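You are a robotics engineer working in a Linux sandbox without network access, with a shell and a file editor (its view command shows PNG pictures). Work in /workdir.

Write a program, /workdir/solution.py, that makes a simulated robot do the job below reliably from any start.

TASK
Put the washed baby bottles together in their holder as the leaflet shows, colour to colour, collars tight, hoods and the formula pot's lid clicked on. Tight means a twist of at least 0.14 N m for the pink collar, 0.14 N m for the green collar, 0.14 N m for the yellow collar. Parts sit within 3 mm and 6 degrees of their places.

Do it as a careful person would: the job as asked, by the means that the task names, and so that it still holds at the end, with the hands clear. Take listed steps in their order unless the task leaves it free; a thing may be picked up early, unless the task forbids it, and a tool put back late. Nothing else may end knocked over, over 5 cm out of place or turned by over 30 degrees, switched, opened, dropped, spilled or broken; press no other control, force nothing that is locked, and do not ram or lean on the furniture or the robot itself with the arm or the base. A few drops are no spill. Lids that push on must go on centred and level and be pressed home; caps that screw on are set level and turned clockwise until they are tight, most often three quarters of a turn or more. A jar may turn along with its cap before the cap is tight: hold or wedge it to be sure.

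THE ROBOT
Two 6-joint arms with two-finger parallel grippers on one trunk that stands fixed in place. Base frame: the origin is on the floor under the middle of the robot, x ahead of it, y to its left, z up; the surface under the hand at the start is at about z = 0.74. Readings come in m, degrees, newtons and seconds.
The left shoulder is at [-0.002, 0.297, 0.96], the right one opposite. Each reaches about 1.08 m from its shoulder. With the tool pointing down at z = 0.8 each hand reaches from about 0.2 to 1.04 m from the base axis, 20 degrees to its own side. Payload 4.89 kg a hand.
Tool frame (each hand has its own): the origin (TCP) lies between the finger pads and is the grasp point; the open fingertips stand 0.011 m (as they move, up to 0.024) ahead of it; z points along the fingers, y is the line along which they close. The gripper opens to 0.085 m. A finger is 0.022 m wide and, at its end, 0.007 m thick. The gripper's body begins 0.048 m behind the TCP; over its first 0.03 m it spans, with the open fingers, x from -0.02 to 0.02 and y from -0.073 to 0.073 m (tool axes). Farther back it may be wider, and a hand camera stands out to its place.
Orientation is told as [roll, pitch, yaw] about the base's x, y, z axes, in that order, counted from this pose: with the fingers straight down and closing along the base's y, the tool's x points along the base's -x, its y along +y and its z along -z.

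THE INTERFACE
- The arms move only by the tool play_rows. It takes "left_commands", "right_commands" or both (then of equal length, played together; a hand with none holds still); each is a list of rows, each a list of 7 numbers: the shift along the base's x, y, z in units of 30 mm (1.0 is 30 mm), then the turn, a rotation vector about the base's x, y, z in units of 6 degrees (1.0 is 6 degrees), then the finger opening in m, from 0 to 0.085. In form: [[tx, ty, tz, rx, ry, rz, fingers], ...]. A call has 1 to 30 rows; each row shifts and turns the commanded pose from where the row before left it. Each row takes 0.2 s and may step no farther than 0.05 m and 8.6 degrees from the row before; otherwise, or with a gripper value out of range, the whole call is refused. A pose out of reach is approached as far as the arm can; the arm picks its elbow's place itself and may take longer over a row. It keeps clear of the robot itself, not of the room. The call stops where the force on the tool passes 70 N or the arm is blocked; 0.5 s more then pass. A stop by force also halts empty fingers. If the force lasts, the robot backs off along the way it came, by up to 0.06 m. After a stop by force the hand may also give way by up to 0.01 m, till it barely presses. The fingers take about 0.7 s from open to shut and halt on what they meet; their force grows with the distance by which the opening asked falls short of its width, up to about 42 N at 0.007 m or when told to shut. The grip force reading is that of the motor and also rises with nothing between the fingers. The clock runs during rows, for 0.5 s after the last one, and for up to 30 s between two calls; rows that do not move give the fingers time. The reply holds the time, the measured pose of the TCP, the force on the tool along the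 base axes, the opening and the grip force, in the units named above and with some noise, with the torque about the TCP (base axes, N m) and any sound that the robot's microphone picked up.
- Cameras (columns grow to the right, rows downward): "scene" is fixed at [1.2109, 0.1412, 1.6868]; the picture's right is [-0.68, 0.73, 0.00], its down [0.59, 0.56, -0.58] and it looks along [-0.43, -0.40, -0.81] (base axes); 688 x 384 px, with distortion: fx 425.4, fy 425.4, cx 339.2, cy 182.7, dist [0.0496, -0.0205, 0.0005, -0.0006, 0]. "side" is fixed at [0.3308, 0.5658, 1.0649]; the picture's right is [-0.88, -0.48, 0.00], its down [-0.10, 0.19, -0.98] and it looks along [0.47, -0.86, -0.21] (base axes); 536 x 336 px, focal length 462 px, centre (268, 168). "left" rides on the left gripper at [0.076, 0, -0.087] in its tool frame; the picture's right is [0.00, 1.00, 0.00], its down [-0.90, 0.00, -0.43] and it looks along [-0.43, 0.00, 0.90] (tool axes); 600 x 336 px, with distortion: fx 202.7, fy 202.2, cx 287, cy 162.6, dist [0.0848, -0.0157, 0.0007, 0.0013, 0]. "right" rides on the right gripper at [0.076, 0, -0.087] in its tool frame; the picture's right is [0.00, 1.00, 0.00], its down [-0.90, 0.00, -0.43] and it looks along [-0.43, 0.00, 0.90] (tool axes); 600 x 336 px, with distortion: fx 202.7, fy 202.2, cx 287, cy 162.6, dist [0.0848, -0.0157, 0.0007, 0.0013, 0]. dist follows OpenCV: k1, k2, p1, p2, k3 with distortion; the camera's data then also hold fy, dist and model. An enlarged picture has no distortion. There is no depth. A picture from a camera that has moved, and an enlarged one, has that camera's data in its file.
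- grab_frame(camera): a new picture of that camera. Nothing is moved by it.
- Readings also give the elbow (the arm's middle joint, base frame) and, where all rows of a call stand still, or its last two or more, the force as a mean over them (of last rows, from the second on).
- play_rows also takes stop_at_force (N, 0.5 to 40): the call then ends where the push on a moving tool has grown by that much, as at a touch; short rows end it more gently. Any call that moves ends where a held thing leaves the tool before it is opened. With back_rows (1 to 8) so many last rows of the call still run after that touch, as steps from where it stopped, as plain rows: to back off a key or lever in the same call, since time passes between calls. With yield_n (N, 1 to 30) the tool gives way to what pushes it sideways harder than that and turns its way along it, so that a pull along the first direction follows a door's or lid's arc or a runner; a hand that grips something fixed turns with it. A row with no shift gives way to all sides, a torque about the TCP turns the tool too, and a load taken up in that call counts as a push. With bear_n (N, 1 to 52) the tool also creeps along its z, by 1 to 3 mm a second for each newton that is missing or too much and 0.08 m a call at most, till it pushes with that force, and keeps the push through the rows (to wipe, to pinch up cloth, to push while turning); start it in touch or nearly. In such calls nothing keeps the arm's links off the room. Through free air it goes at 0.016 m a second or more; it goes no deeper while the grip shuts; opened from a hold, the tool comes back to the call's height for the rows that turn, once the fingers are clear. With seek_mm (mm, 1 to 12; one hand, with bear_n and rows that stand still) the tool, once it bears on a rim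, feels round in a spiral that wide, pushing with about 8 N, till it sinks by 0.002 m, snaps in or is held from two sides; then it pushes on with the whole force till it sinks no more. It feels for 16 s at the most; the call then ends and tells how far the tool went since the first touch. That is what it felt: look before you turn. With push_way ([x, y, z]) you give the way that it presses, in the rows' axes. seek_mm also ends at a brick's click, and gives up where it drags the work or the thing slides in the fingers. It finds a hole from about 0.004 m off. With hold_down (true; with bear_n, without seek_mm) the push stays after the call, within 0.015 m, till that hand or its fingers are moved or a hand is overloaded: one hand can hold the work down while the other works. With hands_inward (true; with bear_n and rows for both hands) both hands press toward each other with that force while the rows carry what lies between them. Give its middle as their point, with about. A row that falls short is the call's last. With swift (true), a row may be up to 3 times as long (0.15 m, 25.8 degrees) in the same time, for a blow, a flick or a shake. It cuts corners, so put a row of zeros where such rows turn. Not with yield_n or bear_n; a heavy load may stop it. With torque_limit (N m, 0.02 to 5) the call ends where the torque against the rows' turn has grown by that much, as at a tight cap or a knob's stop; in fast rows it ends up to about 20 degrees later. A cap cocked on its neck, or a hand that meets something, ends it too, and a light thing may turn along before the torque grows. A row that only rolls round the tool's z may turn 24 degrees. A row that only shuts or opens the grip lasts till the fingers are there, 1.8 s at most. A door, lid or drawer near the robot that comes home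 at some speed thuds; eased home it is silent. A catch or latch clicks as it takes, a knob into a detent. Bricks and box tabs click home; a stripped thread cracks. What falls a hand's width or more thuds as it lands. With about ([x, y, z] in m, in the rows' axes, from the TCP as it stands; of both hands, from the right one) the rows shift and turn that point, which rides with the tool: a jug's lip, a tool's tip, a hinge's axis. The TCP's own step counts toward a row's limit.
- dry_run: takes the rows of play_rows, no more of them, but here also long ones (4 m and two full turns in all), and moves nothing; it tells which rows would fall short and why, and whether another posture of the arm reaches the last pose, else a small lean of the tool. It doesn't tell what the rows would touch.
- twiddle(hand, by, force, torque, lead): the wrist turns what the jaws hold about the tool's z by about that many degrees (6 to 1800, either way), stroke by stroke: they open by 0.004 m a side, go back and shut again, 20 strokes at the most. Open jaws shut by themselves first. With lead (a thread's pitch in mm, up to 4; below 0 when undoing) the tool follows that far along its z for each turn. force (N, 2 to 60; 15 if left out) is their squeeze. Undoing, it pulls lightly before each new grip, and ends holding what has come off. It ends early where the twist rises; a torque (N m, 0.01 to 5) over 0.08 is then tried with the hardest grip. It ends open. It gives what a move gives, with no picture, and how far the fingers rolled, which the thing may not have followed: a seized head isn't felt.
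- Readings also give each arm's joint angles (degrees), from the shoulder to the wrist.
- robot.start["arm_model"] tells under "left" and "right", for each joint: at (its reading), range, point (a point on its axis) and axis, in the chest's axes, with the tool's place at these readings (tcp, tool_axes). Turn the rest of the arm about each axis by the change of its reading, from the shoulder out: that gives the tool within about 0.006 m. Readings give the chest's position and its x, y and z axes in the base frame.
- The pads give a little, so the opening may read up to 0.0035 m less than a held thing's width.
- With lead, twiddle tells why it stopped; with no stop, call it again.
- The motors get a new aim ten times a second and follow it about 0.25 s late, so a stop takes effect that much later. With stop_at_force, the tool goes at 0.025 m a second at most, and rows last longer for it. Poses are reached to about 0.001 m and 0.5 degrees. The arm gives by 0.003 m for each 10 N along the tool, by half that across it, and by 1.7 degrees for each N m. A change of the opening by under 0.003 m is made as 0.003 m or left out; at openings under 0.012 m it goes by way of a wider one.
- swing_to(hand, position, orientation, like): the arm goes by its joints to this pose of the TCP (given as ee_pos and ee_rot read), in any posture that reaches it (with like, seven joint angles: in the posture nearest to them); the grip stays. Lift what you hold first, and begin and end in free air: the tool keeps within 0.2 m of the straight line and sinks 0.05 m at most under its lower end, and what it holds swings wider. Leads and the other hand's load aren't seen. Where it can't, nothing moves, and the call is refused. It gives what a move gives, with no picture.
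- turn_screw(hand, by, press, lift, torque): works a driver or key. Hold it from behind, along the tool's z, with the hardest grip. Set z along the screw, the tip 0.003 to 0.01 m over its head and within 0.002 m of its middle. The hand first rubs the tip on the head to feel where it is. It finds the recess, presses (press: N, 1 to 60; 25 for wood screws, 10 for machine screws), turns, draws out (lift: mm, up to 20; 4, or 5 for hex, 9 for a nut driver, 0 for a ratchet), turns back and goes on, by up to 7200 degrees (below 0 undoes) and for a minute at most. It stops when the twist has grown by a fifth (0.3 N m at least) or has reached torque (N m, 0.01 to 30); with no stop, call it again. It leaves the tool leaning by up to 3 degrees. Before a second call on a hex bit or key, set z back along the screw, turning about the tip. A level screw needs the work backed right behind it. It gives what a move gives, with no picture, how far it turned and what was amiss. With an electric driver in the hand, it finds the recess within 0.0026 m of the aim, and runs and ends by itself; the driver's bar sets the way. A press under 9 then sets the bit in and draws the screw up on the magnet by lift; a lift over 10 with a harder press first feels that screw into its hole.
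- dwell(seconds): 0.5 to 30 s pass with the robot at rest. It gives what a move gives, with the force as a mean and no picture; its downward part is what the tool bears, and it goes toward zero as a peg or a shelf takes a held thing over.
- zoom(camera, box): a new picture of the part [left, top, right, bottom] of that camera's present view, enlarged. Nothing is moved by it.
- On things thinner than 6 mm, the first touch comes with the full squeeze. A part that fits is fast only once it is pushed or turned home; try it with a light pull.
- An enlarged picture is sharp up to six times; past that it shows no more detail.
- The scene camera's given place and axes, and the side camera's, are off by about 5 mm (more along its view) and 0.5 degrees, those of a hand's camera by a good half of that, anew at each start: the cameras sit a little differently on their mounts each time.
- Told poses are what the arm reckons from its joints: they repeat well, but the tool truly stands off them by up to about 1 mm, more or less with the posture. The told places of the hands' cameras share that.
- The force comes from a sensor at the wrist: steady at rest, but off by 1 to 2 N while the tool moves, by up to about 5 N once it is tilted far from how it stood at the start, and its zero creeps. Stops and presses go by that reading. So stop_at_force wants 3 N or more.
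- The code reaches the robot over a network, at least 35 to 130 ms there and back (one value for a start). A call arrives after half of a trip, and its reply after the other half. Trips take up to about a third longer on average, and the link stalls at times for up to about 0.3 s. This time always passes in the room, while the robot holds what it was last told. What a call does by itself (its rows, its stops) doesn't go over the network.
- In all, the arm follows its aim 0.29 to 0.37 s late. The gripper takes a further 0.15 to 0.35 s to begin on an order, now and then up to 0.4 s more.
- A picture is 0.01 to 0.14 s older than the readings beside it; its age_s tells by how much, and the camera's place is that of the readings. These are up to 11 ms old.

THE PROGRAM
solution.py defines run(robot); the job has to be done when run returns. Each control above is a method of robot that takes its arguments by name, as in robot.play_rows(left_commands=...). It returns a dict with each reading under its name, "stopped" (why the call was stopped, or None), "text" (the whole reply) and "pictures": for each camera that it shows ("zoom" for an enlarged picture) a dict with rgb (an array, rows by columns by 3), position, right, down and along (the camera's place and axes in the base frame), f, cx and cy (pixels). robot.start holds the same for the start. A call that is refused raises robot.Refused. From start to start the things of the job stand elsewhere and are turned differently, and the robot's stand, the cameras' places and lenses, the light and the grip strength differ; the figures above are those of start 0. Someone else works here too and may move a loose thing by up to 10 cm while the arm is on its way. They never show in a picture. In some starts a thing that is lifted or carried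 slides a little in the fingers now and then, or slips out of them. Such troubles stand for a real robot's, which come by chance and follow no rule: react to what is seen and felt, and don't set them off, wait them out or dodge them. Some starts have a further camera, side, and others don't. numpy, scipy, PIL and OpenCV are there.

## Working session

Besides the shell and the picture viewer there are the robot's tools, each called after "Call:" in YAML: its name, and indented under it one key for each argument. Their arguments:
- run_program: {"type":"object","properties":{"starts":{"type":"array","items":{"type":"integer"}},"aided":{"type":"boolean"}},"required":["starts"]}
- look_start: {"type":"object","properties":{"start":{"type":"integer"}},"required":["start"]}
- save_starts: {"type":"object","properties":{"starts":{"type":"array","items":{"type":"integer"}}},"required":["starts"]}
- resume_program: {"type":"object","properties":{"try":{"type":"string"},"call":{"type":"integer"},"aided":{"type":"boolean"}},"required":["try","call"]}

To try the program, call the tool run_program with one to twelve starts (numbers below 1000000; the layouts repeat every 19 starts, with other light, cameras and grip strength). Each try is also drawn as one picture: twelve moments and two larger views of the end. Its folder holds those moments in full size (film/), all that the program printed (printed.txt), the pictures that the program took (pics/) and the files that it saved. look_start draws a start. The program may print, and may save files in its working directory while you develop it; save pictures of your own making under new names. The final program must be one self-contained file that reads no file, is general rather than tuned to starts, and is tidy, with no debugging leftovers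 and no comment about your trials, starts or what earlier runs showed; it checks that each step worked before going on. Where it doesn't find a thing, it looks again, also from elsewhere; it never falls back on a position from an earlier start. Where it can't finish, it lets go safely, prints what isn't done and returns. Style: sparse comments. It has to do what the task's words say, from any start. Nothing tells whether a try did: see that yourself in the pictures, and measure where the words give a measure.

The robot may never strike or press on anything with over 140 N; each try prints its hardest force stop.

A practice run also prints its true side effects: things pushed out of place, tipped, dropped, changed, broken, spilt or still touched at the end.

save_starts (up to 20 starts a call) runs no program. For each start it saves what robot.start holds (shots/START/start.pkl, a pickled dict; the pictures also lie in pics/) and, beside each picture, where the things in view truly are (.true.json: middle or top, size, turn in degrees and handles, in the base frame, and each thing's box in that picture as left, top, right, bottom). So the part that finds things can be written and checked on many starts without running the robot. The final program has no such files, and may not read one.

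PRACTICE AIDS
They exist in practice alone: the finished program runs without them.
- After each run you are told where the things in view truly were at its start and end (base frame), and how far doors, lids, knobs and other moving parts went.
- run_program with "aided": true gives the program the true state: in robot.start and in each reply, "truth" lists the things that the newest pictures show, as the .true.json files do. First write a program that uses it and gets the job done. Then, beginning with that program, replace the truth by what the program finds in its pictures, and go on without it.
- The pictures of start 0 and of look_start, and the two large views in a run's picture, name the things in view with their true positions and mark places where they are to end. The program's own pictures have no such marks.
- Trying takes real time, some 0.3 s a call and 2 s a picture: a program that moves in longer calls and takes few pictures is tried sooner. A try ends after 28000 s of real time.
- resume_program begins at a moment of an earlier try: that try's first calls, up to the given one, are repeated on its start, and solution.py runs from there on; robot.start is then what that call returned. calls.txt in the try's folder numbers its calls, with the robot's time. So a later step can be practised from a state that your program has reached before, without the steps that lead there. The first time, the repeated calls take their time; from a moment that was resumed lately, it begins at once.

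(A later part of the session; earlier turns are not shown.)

Call:
run_program:
  starts: [7,26,45,64,83,1014]
  aided: true

```text
start 7: the program ran to its end; ended at 108 s after 49 calls; force stops 0; side effects: none; picture: runs/058_start7/film.png
truly, at the start (base frame, m): pink baby bottle middle [0.636, -0.482, 0.795], turned -94.0 degrees; vent tube middle [1.078, 0.076, 0.751], turned 179.0 degrees; teat middle [0.628, -0.04, 0.759], turned 126.0 degrees; green baby bottle middle [0.882, 0.162, 0.795], turned -20.0 degrees; vent tube middle [0.925, 0.065, 0.751], turned 152.0 degrees; teat middle [0.697, -0.023, 0.759], turned 38.0 degrees; yellow baby bottle middle [0.795, -0.082, 0.795], turned -43.0 degrees; vent tube middle [0.824, 0.079, 0.751], turned -24.0 degrees; teat middle [0.936, -0.357, 0.759], turned 88.0 degrees; formula pot middle [0.672, -0.297, 0.771], turned 24.0 degrees; pink collar middle [0.631, 0.122, 0.75], turned -122.0 degrees; pink hood middle [1.008, -0.208, 0.763], turned 70.0 degrees; green collar middle [0.853, -0.389, 0.75], turned 102.0 degrees; green hood middle [1.002, -0.061, 0.763], turned -120.0 degrees; yellow collar middle [0.763, -0.491, 0.75], turned 71.0 degrees; yellow hood middle [0.714, 0.181, 0.763], turned 142.0 degrees
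truly, at the end (base frame, m): pink baby bottle middle [0.636, -0.482, 0.795], turned -94.0 degrees; vent tube middle [0.66, -0.157, 0.751], turned -78.0 degrees; teat middle [0.628, -0.04, 0.759], turned 126.0 degrees; green baby bottle middle [0.882, 0.162, 0.795], turned -20.0 degrees; vent tube middle [0.925, 0.065, 0.751], turned 152.0 degrees; teat middle [0.697, -0.023, 0.759], turned 38.0 degrees; yellow baby bottle middle [0.795, -0.082, 0.795], turned -43.0 degrees; vent tube middle [0.824, 0.079, 0.751], turned -24.0 degrees; teat middle [0.936, -0.357, 0.759], turned 88.0 degrees; formula pot middle [0.672, -0.297, 0.771], turned 24.0 degrees; pink collar middle [0.631, 0.122, 0.75], turned -122.0 degrees; pink hood middle [1.008, -0.208, 0.763], turned 70.0 degrees; green collar middle [0.853, -0.389, 0.75], turned 102.0 degrees; green hood middle [1.002, -0.061, 0.763], turned -120.0 degrees; yellow collar middle [0.763, -0.491, 0.75], turned 71.0 degrees; yellow hood middle [0.714, 0.181, 0.763], turned 142.0 degrees
moved
Not done: bottle in the pink well, bottle in the green well, bottle in the yellow well, tube in the pink well, tube in the green well, tube in the yellow well, teat in the pink well, teat in the green well, teat in the yellow well, collar in the pink well, collar in the green well, collar in the yellow well, hood in the pink well, hood in the green well, hood in the yellow well, pot in the purple well, lid in the purple well.

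start 26: the program ran to its end; ended at 111 s after 49 calls; force stops 0; side effects: none; picture: runs/058_start26/film.png
truly, at the start (base frame, m): pink baby bottle middle [0.636, -0.482, 0.795], turned -94.0 degrees; vent tube middle [1.078, 0.076, 0.751], turned 179.0 degrees; teat middle [0.628, -0.04, 0.759], turned 126.0 degrees; green baby bottle middle [0.882, 0.162, 0.795], turned -20.0 degrees; vent tube middle [0.925, 0.065, 0.751], turned 152.0 degrees; teat middle [0.697, -0.024, 0.759], turned 38.0 degrees; yellow baby bottle middle [0.795, -0.082, 0.795], turned -43.0 degrees; vent tube middle [0.824, 0.079, 0.751], turned -24.0 degrees; teat middle [0.936, -0.358, 0.759], turned 88.0 degrees; formula pot middle [0.672, -0.298, 0.771], turned 24.0 degrees; pink collar middle [0.631, 0.122, 0.75], turned -122.0 degrees; pink hood middle [1.008, -0.209, 0.763], turned 70.0 degrees; green collar middle [0.852, -0.389, 0.75], turned 102.0 degrees; green hood middle [1.002, -0.061, 0.763], turned -120.0 degrees; yellow collar middle [0.763, -0.492, 0.75], turned 71.0 degrees; yellow hood middle [0.714, 0.181, 0.763], turned 142.0 degrees
truly, at the end (base frame, m): pink baby bottle middle [0.636, -0.482, 0.795], turned -94.0 degrees; vent tube middle [0.661, -0.154, 0.751], turned -77.0 degrees; teat middle [0.628, -0.04, 0.759], turned 126.0 degrees; green baby bottle middle [0.882, 0.162, 0.795], turned -20.0 degrees; vent tube middle [0.925, 0.065, 0.751], turned 152.0 degrees; teat middle [0.697, -0.024, 0.759], turned 38.0 degrees; yellow baby bottle middle [0.795, -0.082, 0.795], turned -43.0 degrees; vent tube middle [0.824, 0.079, 0.751], turned -24.0 degrees; teat middle [0.936, -0.358, 0.759], turned 88.0 degrees; formula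 pot middle [0.672, -0.298, 0.771], turned 24.0 degrees; pink collar middle [0.631, 0.122, 0.75], turned -122.0 degrees; pink hood middle [1.008, -0.209, 0.763], turned 70.0 degrees; green collar middle [0.852, -0.389, 0.75], turned 102.0 degrees; green hood middle [1.002, -0.061, 0.763], turned -120.0 degrees; yellow collar middle [0.763, -0.492, 0.75], turned 71.0 degrees; yellow hood middle [0.714, 0.181, 0.763], turned 142.0 degrees
moved
Not done: bottle in the pink well, bottle in the green well, bottle in the yellow well, tube in the pink well, tube in the green well, tube in the yellow well, teat in the pink well, teat in the green well, teat in the yellow well, collar in the pink well, collar in the green well, collar in the yellow well, hood in the pink well, hood in the green well, hood in the yellow well, pot in the purple well, lid in the purple well.

start 45: the program ran to its end; ended at 116 s after 55 calls; force stops 0; side effects: none; picture: runs/058_start45/film.png
truly, at the start (base frame, m): pink baby bottle middle [0.636, -0.482, 0.795], turned -94.0 degrees; vent tube middle [1.078, 0.076, 0.751], turned 179.0 degrees; teat middle [0.628, -0.04, 0.759], turned 126.0 degrees; green baby bottle middle [0.882, 0.162, 0.795], turned -20.0 degrees; vent tube middle [0.925, 0.065, 0.751], turned 152.0 degrees; teat middle [0.697, -0.024, 0.759], turned 38.0 degrees; yellow baby bottle middle [0.795, -0.082, 0.795], turned -43.0 degrees; vent tube middle [0.824, 0.079, 0.751], turned -24.0 degrees; teat middle [0.936, -0.358, 0.759], turned 88.0 degrees; formula pot middle [0.672, -0.298, 0.771], turned 24.0 degrees; pink collar middle [0.631, 0.122, 0.75], turned -122.0 degrees; pink hood middle [1.008, -0.209, 0.763], turned 70.0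 degrees; green collar middle [0.852, -0.389, 0.75], turned 102.0 degrees; green hood middle [1.002, -0.061, 0.763], turned -120.0 degrees; yellow collar middle [0.763, -0.492, 0.75], turned 71.0 degrees; yellow hood middle [0.714, 0.181, 0.763], turned 142.0 degrees
truly, at the end (base frame, m): pink baby bottle middle [0.636, -0.482, 0.795], turned -94.0 degrees; vent tube middle [0.659, -0.156, 0.751], turned -84.0 degrees; teat middle [0.628, -0.04, 0.759], turned 126.0 degrees; green baby bottle middle [0.882, 0.162, 0.795], turned -20.0 degrees; vent tube middle [0.925, 0.065, 0.751], turned 152.0 degrees; teat middle [0.697, -0.024, 0.759], turned 38.0 degrees; yellow baby bottle middle [0.795, -0.082, 0.795], turned -43.0 degrees; vent tube middle [0.824, 0.079, 0.751], turned -24.0 degrees; teat middle [0.936, -0.358, 0.759], turned 88.0 degrees; formula pot middle [0.672, -0.298, 0.771], turned 24.0 degrees; pink collar middle [0.631, 0.122, 0.75], turned -122.0 degrees; pink hood middle [1.008, -0.209, 0.763], turned 70.0 degrees; green collar middle [0.852, -0.389, 0.75], turned 102.0 degrees; green hood middle [1.002, -0.061, 0.763], turned -120.0 degrees; yellow collar middle [0.763, -0.492, 0.75], turned 71.0 degrees; yellow hood middle [0.714, 0.181, 0.763], turned 142.0 degrees
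moved
Not done: bottle in the pink well, bottle in the green well, bottle in the yellow well, tube in the pink well, tube in the green well, tube in the yellow well, teat in the pink well, teat in the green well, teat in the yellow well, collar in the pink well, collar in the green well, collar in the yellow well, hood in the pink well, hood in the green well, hood in the yellow well, pot in the purple well, lid in the purple well.

start 64: the program ran to its end; ended at 109 s after 49 calls; force stops 0; side effects: none; picture: runs/058_start64/film.png
truly, at the start (base frame, m): pink baby bottle middle [0.636, -0.482, 0.795], turned -94.0 degrees; vent tube middle [1.078, 0.076, 0.751], turned 179.0 degrees; teat middle [0.628, -0.04, 0.759], turned 126.0 degrees; green baby bottle middle [0.882, 0.162, 0.795], turned -20.0 degrees; vent tube middle [0.925, 0.065, 0.751], turned 152.0 degrees; teat middle [0.697, -0.023, 0.759], turned 38.0 degrees; yellow baby bottle middle [0.795, -0.082, 0.795], turned -43.0 degrees; vent tube middle [0.824, 0.079, 0.751], turned -24.0 degrees; teat middle [0.936, -0.357, 0.759], turned 88.0 degrees; formula pot middle [0.672, -0.297, 0.771], turned 24.0 degrees; pink collar middle [0.631, 0.122, 0.75], turned -122.0 degrees; pink hood middle [1.008, -0.208, 0.763], turned 70.0 degrees; green collar middle [0.853, -0.389, 0.75], turned 102.0 degrees; green hood middle [1.002, -0.061, 0.763], turned -120.0 degrees; yellow collar middle [0.763, -0.491, 0.75], turned 71.0 degrees; yellow hood middle [0.714, 0.181, 0.763], turned 142.0 degrees
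truly, at the end (base frame, m): pink baby bottle middle [0.636, -0.482, 0.795], turned -94.0 degrees; vent tube middle [0.659, -0.16, 0.751], turned -80.0 degrees; teat middle [0.628, -0.04, 0.759], turned 126.0 degrees; green baby bottle middle [0.882, 0.162, 0.795], turned -20.0 degrees; vent tube middle [0.925, 0.065, 0.751], turned 152.0 degrees; teat middle [0.697, -0.023, 0.759], turned 38.0 degrees; yellow baby bottle middle [0.795, -0.082, 0.795], turned -43.0 degrees; vent tube middle [0.824, 0.079, 0.751], turned -24.0 degrees; teat middle [0.936, -0.357, 0.759], turned 88.0 degrees; formula pot middle [0.672, -0.297, 0.771], turned 24.0 degrees; pink collar middle [0.631, 0.122, 0.75], turned -122.0 degrees; pink hood middle [1.008, -0.208, 0.763], turned 70.0 degrees; green collar middle [0.853, -0.389, 0.75], turned 102.0 degrees; green hood middle [1.002, -0.061, 0.763], turned -120.0 degrees; yellow collar middle [0.763, -0.491, 0.75], turned 71.0 degrees; yellow hood middle [0.714, 0.181, 0.763], turned 142.0 degrees
moved
Not done: bottle in the pink well, bottle in the green well, bottle in the yellow well, tube in the pink well, tube in the green well, tube in the yellow well, teat in the pink well, teat in the green well, teat in the yellow well, collar in the pink well, collar in the green well, collar in the yellow well, hood in the pink well, hood in the green well, hood in the yellow well, pot in the purple well, lid in the purple well.

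start 83: the program ran to its end; ended at 112 s after 42 calls; force stops 0; side effects: feed vent0 on the floor; picture: runs/058_start83/film.png
truly, at the start (base frame, m): pink baby bottle middle [0.636, -0.482, 0.795], turned -94.0 degrees; vent tube middle [1.078, 0.076, 0.751], turned 179.0 degrees; teat middle [0.628, -0.04, 0.759], turned 126.0 degrees; green baby bottle middle [0.882, 0.162, 0.795], turned -20.0 degrees; vent tube middle [0.925, 0.065, 0.751], turned 152.0 degrees; teat middle [0.697, -0.024, 0.759], turned 38.0 degrees; yellow baby bottle middle [0.795, -0.082, 0.795], turned -43.0 degrees; vent tube middle [0.824, 0.079, 0.751], turned -24.0 degrees; teat middle [0.936, -0.358, 0.759], turned 88.0 degrees; formula pot middle [0.672, -0.298, 0.771], turned 24.0 degrees; pink collar middle [0.631, 0.122, 0.75], turned -122.0 degrees; pink hood middle [1.008, -0.209, 0.763], turned 70.0 degrees; green collar middle [0.852, -0.389, 0.75], turned 102.0 degrees; green hood middle [1.002, -0.061, 0.763], turned -120.0 degrees; yellow collar middle [0.763, -0.492, 0.75], turned 71.0 degrees; yellow hood middle [0.714, 0.181, 0.763], turned 142.0 degrees
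truly, at the end (base frame, m): pink baby bottle middle [0.636, -0.482, 0.795], turned -94.0 degrees; vent tube middle [0.261, -0.191, 0.011], turned 39.0 degrees; teat middle [0.628, -0.04, 0.759], turned 126.0 degrees; green baby bottle middle [0.882, 0.162, 0.795], turned -20.0 degrees; vent tube middle [0.925, 0.065, 0.751], turned 152.0 degrees; teat middle [0.697, -0.024, 0.759], turned 38.0 degrees; yellow baby bottle middle [0.795, -0.082, 0.795], turned -43.0 degrees; vent tube middle [0.824, 0.079, 0.751], turned -24.0 degrees; teat middle [0.936, -0.358, 0.759], turned 88.0 degrees; formula pot middle [0.672, -0.298, 0.771], turned 24.0 degrees; pink collar middle [0.631, 0.122, 0.75], turned -122.0 degrees; pink hood middle [1.008, -0.209, 0.763], turned 70.0 degrees; green collar middle [0.852, -0.389, 0.75], turned 102.0 degrees; green hood middle [1.002, -0.061, 0.763], turned -120.0 degrees; yellow collar middle [0.763, -0.492, 0.75], turned 71.0 degrees; yellow hood middle [0.714, 0.181, 0.763], turned 142.0 degrees
the part slipped out of the fingers
Not done: bottle in the pink well, bottle in the green well, bottle in the yellow well, tube in the pink well, tube in the green well, tube in the yellow well, teat in the pink well, teat in the green well, teat in the yellow well, collar in the pink well, collar in the green well, collar in the yellow well, hood in the pink well, hood in the green well, hood in the yellow well, pot in the purple well, lid in the purple well.

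start 1014: the program ran to its end; ended at 95 s after 43 calls; force stops 0; side effects: none; picture: runs/058_start1014/film.png
truly, at the start (base frame, m): pink baby bottle middle [0.636, -0.482, 0.795], turned -94.0 degrees; vent tube middle [1.078, 0.076, 0.751], turned 179.0 degrees; teat middle [0.628, -0.04, 0.759], turned 126.0 degrees; green baby bottle middle [0.882, 0.162, 0.795], turned -20.0 degrees; vent tube middle [0.925, 0.065, 0.751], turned 152.0 degrees; teat middle [0.697, -0.023, 0.759], turned 38.0 degrees; yellow baby bottle middle [0.795, -0.082, 0.795], turned -43.0 degrees; vent tube middle [0.824, 0.079, 0.751], turned -24.0 degrees; teat middle [0.936, -0.357, 0.759], turned 88.0 degrees; formula pot middle [0.672, -0.297, 0.771], turned 24.0 degrees; pink collar middle [0.631, 0.122, 0.75], turned -122.0 degrees; pink hood middle [1.008, -0.208, 0.763], turned 70.0 degrees; green collar middle [0.853, -0.389, 0.75], turned 102.0 degrees; green hood middle [1.002, -0.061, 0.763], turned -120.0 degrees; yellow collar middle [0.763, -0.491, 0.75], turned 71.0 degrees; yellow hood middle [0.714, 0.181, 0.763], turned 142.0 degrees
truly, at the end (base frame, m): pink baby bottle middle [0.636, -0.482, 0.795], turned -94.0 degrees; vent tube middle [1.077, 0.062, 0.751], turned 154.0 degrees; teat middle [0.628, -0.04, 0.759], turned 126.0 degrees; green baby bottle middle [0.882, 0.162, 0.795], turned -20.0 degrees; vent tube middle [0.925, 0.065, 0.751], turned 152.0 degrees; teat middle [0.697, -0.023, 0.759], turned 38.0 degrees; yellow baby bottle middle [0.795, -0.082, 0.795], turned -43.0 degrees; vent tube middle [0.824, 0.079, 0.751], turned -24.0 degrees; teat middle [0.936, -0.357, 0.759], turned 88.0 degrees; formula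 pot middle [0.672, -0.297, 0.771], turned 24.0 degrees; pink collar middle [0.631, 0.122, 0.75], turned -122.0 degrees; pink hood middle [1.008, -0.208, 0.763], turned 70.0 degrees; green collar middle [0.853, -0.389, 0.75], turned 102.0 degrees; green hood middle [1.002, -0.061, 0.763], turned -120.0 degrees; yellow collar middle [0.763, -0.491, 0.75], turned 71.0 degrees; yellow hood middle [0.714, 0.181, 0.763], turned 142.0 degrees
the part slipped out of the fingers
Not done: bottle in the pink well, bottle in the green well, bottle in the yellow well, tube in the pink well, tube in the green well, tube in the yellow well, teat in the pink well, teat in the green well, teat in the yellow well, collar in the pink well, collar in the green well, collar in the yellow well, hood in the pink well, hood in the green well, hood in the yellow well, pot in the purple well, lid in the purple well.
```

```bash
cd /workdir; ls; wc -l src/*.py; ls runs | tail -20; cat x9.py; cat x8.py
```

```text
__pycache__
cam.py
chk.py
dbg.py
dev.py
dv.py
e1.py
e2.py
e3.py
e4.py
e5.py
e6.py
e7.py
e8.py
e9.py
ec.py
ed.py
fin.py
final_035.py
final_041.py
final_049.py
mk.py
p1.py
p2.py
p3.py
p4.py
p5.py
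p6.py
p7.py
p8.py
pics
runs
shots
solution.py
src
src_027
src_030
src_031
src_033
src_035
src_041
src_049
src_056
src_057
st.py
start0
t1.py
t10.py
t11.py
t12.py
t13.py
t14.py
t15.py
t16.py
t17.py
t18.py
t19.py
t2.py
t20.py
t21.py
t22.py
t23.py
t24.py
t25.py
t26.py
t27.py
t28.py
t29.py
t3.py
t30.py
t31.py
t32.py
t33.py
t34.py
t35.py
t36.py
t37.py
t38.py
t39.py
t4.py
t40.py
t41.py
t42.py
t43.py
t44.py
t45.py
t46.py
t47.py
t48.py
t49.py
t5.py
t50.py
t51.py
t52.py
t53.py
t54.py
t55.py
t56.py
t57.py
t58.py
t59.py
t6.py
t60.py
t61.py
t62.py
t63.py
t64.py
t65.py
t66.py
t7.py
t70.py
t71.py
t72.py
t73.py
t74.py
t75.py
t76.py
t77.py
t8.py
t9.py
tile.py
truth.py
v
x1.py
x2.py
x3.py
x4.py
x5.py
x6.py
x7.py
x8.py
x9.py
   258 src/a.py
   419 src/b.py
   548 src/c.py
    26 src/cam0.py
   107 src/core0.py
   691 src/d.py
    98 src/fit0.py
  2147 total
056_start10
056_start2
056_start4
056_start6
056_start8
056_start9
057_start11
057_start12
057_start13
057_start14
057_start15
057_start3
057_start5
057_start7
058_start1014
058_start26
058_start45
058_start64
058_start7
058_start83
def _work(self):
    part = max(self.world.alike(('tube', 'blue')), key=lambda p: p.middle[0])
    replan = lambda p: self.planner.best([p], 'pink')
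    try:
        self.take(self.approach(replan(part), replan)); self.set_down(); print('moved')
    except Trouble as t: print(t)
Job.work = _work
_RNG = np.random.default_rng()
_P = {'bottle': 0.3, 'tube': 0.4, 'teat': 0.3, 'collar': 0.25, 'hood': 0.25, 'pot': 0.3, 'lid': 0.3}
_travel = Job.travel
def _travel_drop(self, arm, T, opening=None):
    if self.active is arm and arm.held and _RNG.random() < _P[arm.held.kind] and _S.get('drops', 0) < 12:
        _S['drop'] = arm
    try:
        _travel(self, arm, T, opening)
    finally:
        _S['drop'] = None
Job.travel = _travel_drop
_get = _Spy.__getattr__
def _get_drop(self, name):
    call = _get(self, name)
    def dropping(**kw):
        arm = _S.get('drop')
        if name == 'play_rows' and arm and len(kw[arm.hand + '_commands']) > 4:
            rows = [list(r) for r in kw[arm.hand + '_commands']]
            k = int(_RNG.integers(0, len(rows) - 3))
            w = float(min(0.085, arm.read('gripper_width') + 0.012))
            rows = rows[:k] + [r[:6] + [w] for r in rows[k:k + 3]]
            _S['drop'] = None; _S['drops'] = _S.get('drops', 0) + 1
            r = dict(call(**{arm.hand + '_commands': rows}))
            r['stopped'] = 'the held thing left the tool'
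            note('DROP', arm.held.kind, arm.held.colour, np.array(r[arm.hand + '_ee_pos']))
            return r
        return call(**kw)
    return dropping
_Spy.__getattr__ = _get_drop
```

```bash
cd /workdir; cat src/a.py
```

```text
"""Puts the baby bottles and the formula pot together in their holder."""
from collections import Counter, namedtuple
from copy import copy
from itertools import chain, islice, product

import cv2
import numpy as np
from scipy.ndimage import map_coordinates
from scipy.spatial.transform import Rotation

TABLE = 0.74
UP = np.array([0.0, 0.0, 1.0])

# Outlines of the parts: (radius, height) from the foot up.
PROFILES = {
    'bottle': [(0.0225, 0), (0.025, 0.0025), (0.025, 0.084), (0.0235, 0.089), (0.0172, 0.097), (0.0172, 0.11)],
    'tube': [(0.003, 0), (0.004, 0.002), (0.004, 0.066), (0.0135, 0.078), (0.0135, 0.08), (0.017, 0.08),
             (0.017, 0.083), (0.0108, 0.083), (0.0108, 0.092), (0.0098, 0.093)],
    'teat': [(0.0165, 0), (0.0165, 0.003), (0.013, 0.003), (0.013, 0.011), (0.0118, 0.017), (0.009, 0.0215),
             (0.0055, 0.026), (0.005, 0.029), (0.0056, 0.033), (0.0036, 0.038)],
    'collar': [(0.023, 0), (0.023, 0.012), (0.0208, 0.012), (0.0208, 0.019), (0.02, 0.02)],
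    'hood': [(0.0235, 0), (0.0235, 0.037), (0.0222, 0.042), (0.018, 0.046)],
    'pot': [(0.023, 0), (0.025, 0.002), (0.025, 0.062)],
    'lid': [(0.027, 0), (0.027, 0.012), (0.026, 0.013)],
    'ring': [(0.0313, 0), (0.0313, 0.0001)],
}
# How far down a part the fingers reach, and its width there.
BITES = {'bottle': (0.054, 0.05), 'tube': (0.072, 0.033), 'teat': (0.005, 0.026), 'collar': (0.003, 0.048),
         'hood': (0.014, 0.048), 'pot': (0.035, 0.05), 'lid': (0.002, 0.054)}
# Height of each part's foot over the table once it is fitted.
SEATS = {'bottle': 0.006, 'tube': 0.036, 'teat': 0.119, 'collar': 0.105, 'hood': 0.117, 'pot': 0.006, 'lid': 0.06}
CARRIERS = {'teat': 'tube', 'collar': 'teat', 'hood': 'collar'}
WELLS = {'pink': 0.12, 'green': 0.04, 'yellow': -0.04, 'purple': -0.12}
# How far from upright, in degrees, a part lies on its side, and how far it may lean and still fall upright.
LYING = {'tube': 80.5, 'teat': 110}
RIGHTING, LID_FLIP = {'bottle': 12, 'teat': 30, 'collar': 35, 'hood': 25, 'pot': 25, 'lid': 35}, 62
HOLDER, WELL_RADIUS = np.array([0.086, 0.33, 0.0323]), 0.027
RACK, RACK_HOLES = np.array([0.045, 0.169, 0.045]), (-0.062, 0, 0.062)
OWN_COLOURS = {'tube': 'blue', 'teat': 'amber'}
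STEPS = [(kind, well) for kind in ('bottle', 'tube', 'teat', 'collar', 'hood')
         for well in ('pink', 'green', 'yellow')] + [('pot', 'purple'), ('lid', 'purple')]

# The workplace, counted from the holder's middle: boxes as x0, x1, y0, y1, height.
WALLS = [(-1.5, 0.6, -0.7, -0.425, 2), (0.38, 0.6, -0.7, 1.5, 2)]
TAP_BOARD = (-0.125, -0.025, 0.385, 0.53, 0.015)
CLUTTER = [TAP_BOARD, (-0.102, -0.048, 0.423, 0.477, 0.1),
           (-0.087, -0.057, 0.45, 0.6, 0.085), (0.018, 0.068, 0.39, 0.44, 0.025), (0.015, 0.075, 0.47, 0.67, 0.05),
           (0.105, 0.135, 0.42, 0.55, 0.02), (-0.16, -0.12, 0.555, 0.595, 0.06), (-0.4, -0.1, 0.63, 0.9, 0.04)]
LEAFLETS = [(-0.21, 0.21), (0.328, 0.747)]
LEAFLET_FEET, LEAFLET_LEAN, LEAFLET_LENGTH = np.arange(0.15, 0.19, 0.002), np.radians(30), 0.31
TABLE_EDGES = np.array([[-0.4, -0.42], [0.37, 0.56]])


class Trouble(Exception):
    """A step did not go as it should."""


# ---------------------------------------------------------------- geometry

def rot(axis, angle):
    angle = np.asarray(angle, float)
    i, j = (axis + 1) % 3, (axis + 2) % 3
    R = np.zeros(angle.shape + (3, 3))
    R[..., axis, axis] = 1
    R[..., i, i] = R[..., j, j] = np.cos(angle)
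    R[..., j, i], R[..., i, j] = np.sin(angle), -np.sin(angle)
    return R


def turn(vector):
    return Rotation.from_rotvec(vector).as_matrix()


def rotvec(R):
    return Rotation.from_matrix(R).as_rotvec()


def pose(point, R=np.eye(3)):
    point = np.asarray(point, float)
    T = np.zeros(np.broadcast_shapes(point.shape[:-1], R.shape[:-2]) + (4, 4))
    T[..., :3, :3], T[..., :3, 3], T[..., 3, 3] = R, point, 1
    return T


def shifted(T, shift):
    return pose(T[..., :3, 3] + shift, T[..., :3, :3])


def backed(T, distance):
    return shifted(T, -distance * T[..., :3, 2])


def turned(T, R, centre):
    return pose(centre + R @ (T[:3, 3] - centre), R @ T[:3, :3])


def apply(T, points):
    return points @ np.swapaxes(T[..., :3, :3], -1, -2) + T[..., None, :3, 3]


def between(A, B):
    return B[:3, 3] - A[:3, 3], rotvec(B[:3, :3] @ A[:3, :3].T)


def norm(v):
    return np.linalg.norm(v, axis=-1)


def box(frame, x0, x1, y0, y1, height):
    return frame @ pose([(x0 + x1) / 2, (y0 + y1) / 2, 0]), np.array([(x1 - x0) / 2, (y1 - y0) / 2, height])


def gap(points, solids):
    """Distance to the nearest solid. A solid is a pose and half sizes: three for a box, two for a cylinder."""
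    nearest = np.ones(points.shape[:-1])
    for T, half in solids:
        d = (points - T[:3, 3]) @ T[:3, :3]
        over = [np.abs(d[..., k]) for k in range(3)] if len(half) == 3 else \
            [np.hypot(d[..., 0], d[..., 1]), np.abs(d[..., 2])]
        over = [o - h for o, h in zip(over, half)]
        outside = np.sqrt(sum(np.maximum(o, 0) ** 2 for o in over))
        nearest = np.minimum(nearest, outside + np.minimum(np.max(over, 0), 0))
    return nearest


class Part:
    """A round part. Its frame has its origin at the foot, z along the axis and y level."""

    def __init__(self, kind, colour, foot, axis=UP, hidden=0.0):
        self.kind, self.colour, self.sort, self.hidden = kind, colour, (kind, colour), hidden
        self.certainty = 0.0
        self.radius, self.length = np.max(PROFILES[kind], axis=0)
        self.move(foot, axis)

    def move(self, foot, axis):
        self.foot, self.axis = np.array(foot, float), np.array(axis, float)
        self.heading = np.arctan2(axis[1], axis[0])
        self.tilt = np.arctan2(np.hypot(axis[0], axis[1]), axis[2])
        self.frame = pose(foot, rot(2, self.heading) @ rot(1, self.tilt))
        self.middle = self.at(self.length / 2)

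    def at(self, height):
        return self.foot + self.axis * height

    def copy(self, shift=0.0):
        return Part(self.kind, self.colour, self.foot + shift, self.axis, self.hidden)

    def flipped(self):
        return Part(self.kind, self.colour, self.at(self.length), -self.axis)

    def carried(self, T):
        return Part(self.kind, self.colour, T[:3, :3] @ self.foot + T[:3, 3], T[:3, :3] @ self.axis, self.hidden)

    def profile(self):
        """The outline of what shows; the hidden length at the foot is left out."""
        profile = np.array(PROFILES[self.kind], float)
        first = (np.interp(self.hidden, profile[:, 1], profile[:, 0]), self.hidden)
        return np.array([first] + [p for p in profile if p[1] > self.hidden])

    def solids(self):
        spans = {'tube': [(0.004, 0, 0.07), (0.017, 0.07, 0.093)], 'teat': [(0.0165, 0, 0.02), (0.007, 0.02, 0.038)],
                 'bottle': [(0.025, 0, 0.093), (0.019, 0.093, 0.11)]}
        return [(shifted(self.frame, self.axis * (low + high) / 2), np.array([radius, (high - low) / 2]))
                for radius, low, high in spans.get(self.kind, [(self.radius, 0, self.length)])]

    def skin(self):
        """Points all over the part's surface."""
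        corners = np.r_[[[0, 0]], PROFILES[self.kind], [[0, self.length]]]
        r, z = np.concatenate([np.linspace(a, b, int(norm(b - a) / 0.004) + 2) for a, b in zip(corners, corners[1:])]).T
        return apply(self.frame @ pose(np.zeros(3), rot(2, np.arange(16) * np.pi / 8)), np.c_[r, 0 * r, z]).reshape(-1, 3)

    def spheres(self):
        if self.kind == 'tube':
            return np.array([(0, 0, z, 0.006) for z in np.arange(0.004, 0.07, 0.01)] + [(0, 0, 0.082, 0.017)])
        r = min(0.012, self.length / 2)
        return np.array([((self.radius - r) * np.cos(a), (self.radius - r) * np.sin(a), z, r + 0.001)
                         for z in np.linspace(r, self.length - r, int(self.length / 0.02) + 1)
                         for a in np.arange(8) * np.pi / 4])


def resting(kind, colour, spot, tilt=0, heading=0.0):
    """A part that rests on the table with its middle over the spot, its axis tilted by so many degrees."""
    part = Part(kind, colour, np.zeros(3), rot(2, heading) @ rot(1, np.radians(tilt)) @ UP)
    lowest = (np.array(PROFILES[kind]) @ [-np.sin(part.tilt), np.cos(part.tilt)]).min()
    return part.copy(np.append(spot[:2] - part.middle[:2], TABLE - lowest))


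# ---------------------------------------------------------------- the arms

MIRROR = {'right': np.array([1.0, 1, 1]), 'left': np.array([1.0, -1, 1])}
SHOULDER = np.array([0.06, -0.42, 0.96])
TRUNK = [(pose([0, 0, 0]), np.array([0.2, 0.6, 0.81])), (pose([-0.1, 0, 1.3]), np.array([0.05, 0.5]))]
UPPER_ARM, FOREARM, WRIST_1, WRIST_2, WRIST_3 = 0.425, 0.392, 0.134, 0.1, 0.242
JOINT_RANGE = np.radians([[-100, -60, 8, -50, 20, -168], [100, 106, 156, 262, 160, 168]])
FLANGE = np.array([[-1.0, 0, 0], [0, 0, 1], [0, 1, 0]])
CAMERA = np.array([0.076, 0, -0.087])


def tool_axes(yaw, slant=0.0):
    """Fingers down, slanted towards the heading yaw, with the camera on the other side."""
    return rot(2, yaw) @ rot(1, -np.asarray(slant, float)) @ np.diag([-1.0, 1, -1])


def forward(hand, q):
    """The tool's pose, and spheres (centres, radii) round the arm's links."""
    m = MIRROR[hand]
    R1 = rot(2, q[..., 0])
    R2 = R1 @ rot(1, q[..., 1])
    R3 = R2 @ rot(1, q[..., 2])
    R4 = R3 @ rot(1, -q[..., 3])
    R = R4 @ rot(0, -q[..., 4]) @ rot(1, q[..., 5]) @ FLANGE
    inward, fore = R1[..., 1], R3[..., 2]
    elbow = SHOULDER + UPPER_ARM * R2[..., 2]
    first = elbow + FOREARM * fore
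    second = first + WRIST_1 * inward
    third = second + WRIST_2 * R4[..., 0]
    links = [(elbow + 0.03 * inward, 0.07), (elbow + 0.15 * inward, 0.075), (first - 0.012 * inward, 0.053),
             (first + 0.06 * inward, 0.048), (second - 0.015 * R4[..., 0], 0.055), (third, 0.05),
             (third - 0.02 * R[..., 2], 0.053)] + [(first - d * fore, 0.052) for d in (0.06, 0.13, 0.2, 0.28)]
    T = pose((third + WRIST_3 * R[..., 2]) * m, m[:, None] * R * m)
    return T, np.stack([c * m for c, _ in links], -2), np.array([r for _, r in links])


def inverse(hand, T):
    """Joint angles with the elbow up; NaN where the pose is out of reach."""
    m = MIRROR[hand]
    R = m[:, None] * T[..., :3, :3] * m
    wrist = T[..., :3, 3] * m - WRIST_3 * R[..., 2] - SHOULDER
    out = np.hypot(wrist[..., 0], wrist[..., 1])
    with np.errstate(invalid='ignore'):
        q1 = np.arctan2(wrist[..., 1], wrist[..., 0]) - np.arcsin(WRIST_1 / out)
        R = rot(2, -q1) @ R
        q5 = np.arccos(np.clip(R[..., 1, 2], -1, 1))
        pitch = np.arctan2(-R[..., 0, 2], -R[..., 2, 2])
        r = np.sqrt(out ** 2 - WRIST_1 ** 2) - WRIST_2 * np.cos(pitch)
        z = wrist[..., 2] + WRIST_2 * np.sin(pitch)
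        q3 = np.arccos((r * r + z * z - UPPER_ARM ** 2 - FOREARM ** 2) / (2 * UPPER_ARM * FOREARM))
        q2 = np.arctan2(r, z) - np.arctan2(FOREARM * np.sin(q3), UPPER_ARM + FOREARM * np.cos(q3))
        roll = rot(0, q5) @ rot(1, -pitch) @ R @ FLANGE.T
        q = np.stack([q1, q2, q3, q2 + q3 - pitch, q5, np.arctan2(roll[..., 0, 2], roll[..., 0, 0])], -1)
        return np.where(((q >= JOINT_RANGE[0]) & (q <= JOINT_RANGE[1])).all(-1, keepdims=True), q, np.nan)


def fingertip(opening):
    """How far the fingertips stand ahead of the TCP."""
    return np.sqrt(0.0575 ** 2 - (opening / 2 - 0.0055) ** 2) - 0.033


def gripper_spheres(opening):
    """Spheres (x, y, z, radius) round the gripper in the tool frame; those of the pads come first."""
    y, tip = opening / 2, fingertip(opening)
    finger = [(0.006, y + 0.0035, tip - 0.005, 0.0055), (0.006, y + 0.004, tip - 0.015, 0.0065),
              (0.006, y + 0.007, tip - 0.028, 0.009), (0.008, y + 0.012, tip - 0.042, 0.012),
              (0.006, y + 0.022, tip - 0.052, 0.012), (0.005, y / 2 + 0.041, tip - 0.068, 0.013),
              (0.005, y / 5 + 0.051, tip - 0.091, 0.014)]
    body = [(0, 0.018, -0.069, 0.022), (0, -0.018, -0.069, 0.022), (0, 0, -0.112, 0.04), (0, 0, -0.145, 0.043),
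            (0, 0, -0.19, 0.046), (0.081, 0, -0.092, 0.021), (0.052, 0, -0.105, 0.018), (-0.04, 0, -0.097, 0.023)]
    return np.array([(i * a, j * b, z, r) for a, b, z, r in finger for i in (1, -1) for j in (1, -1)] + body)
```

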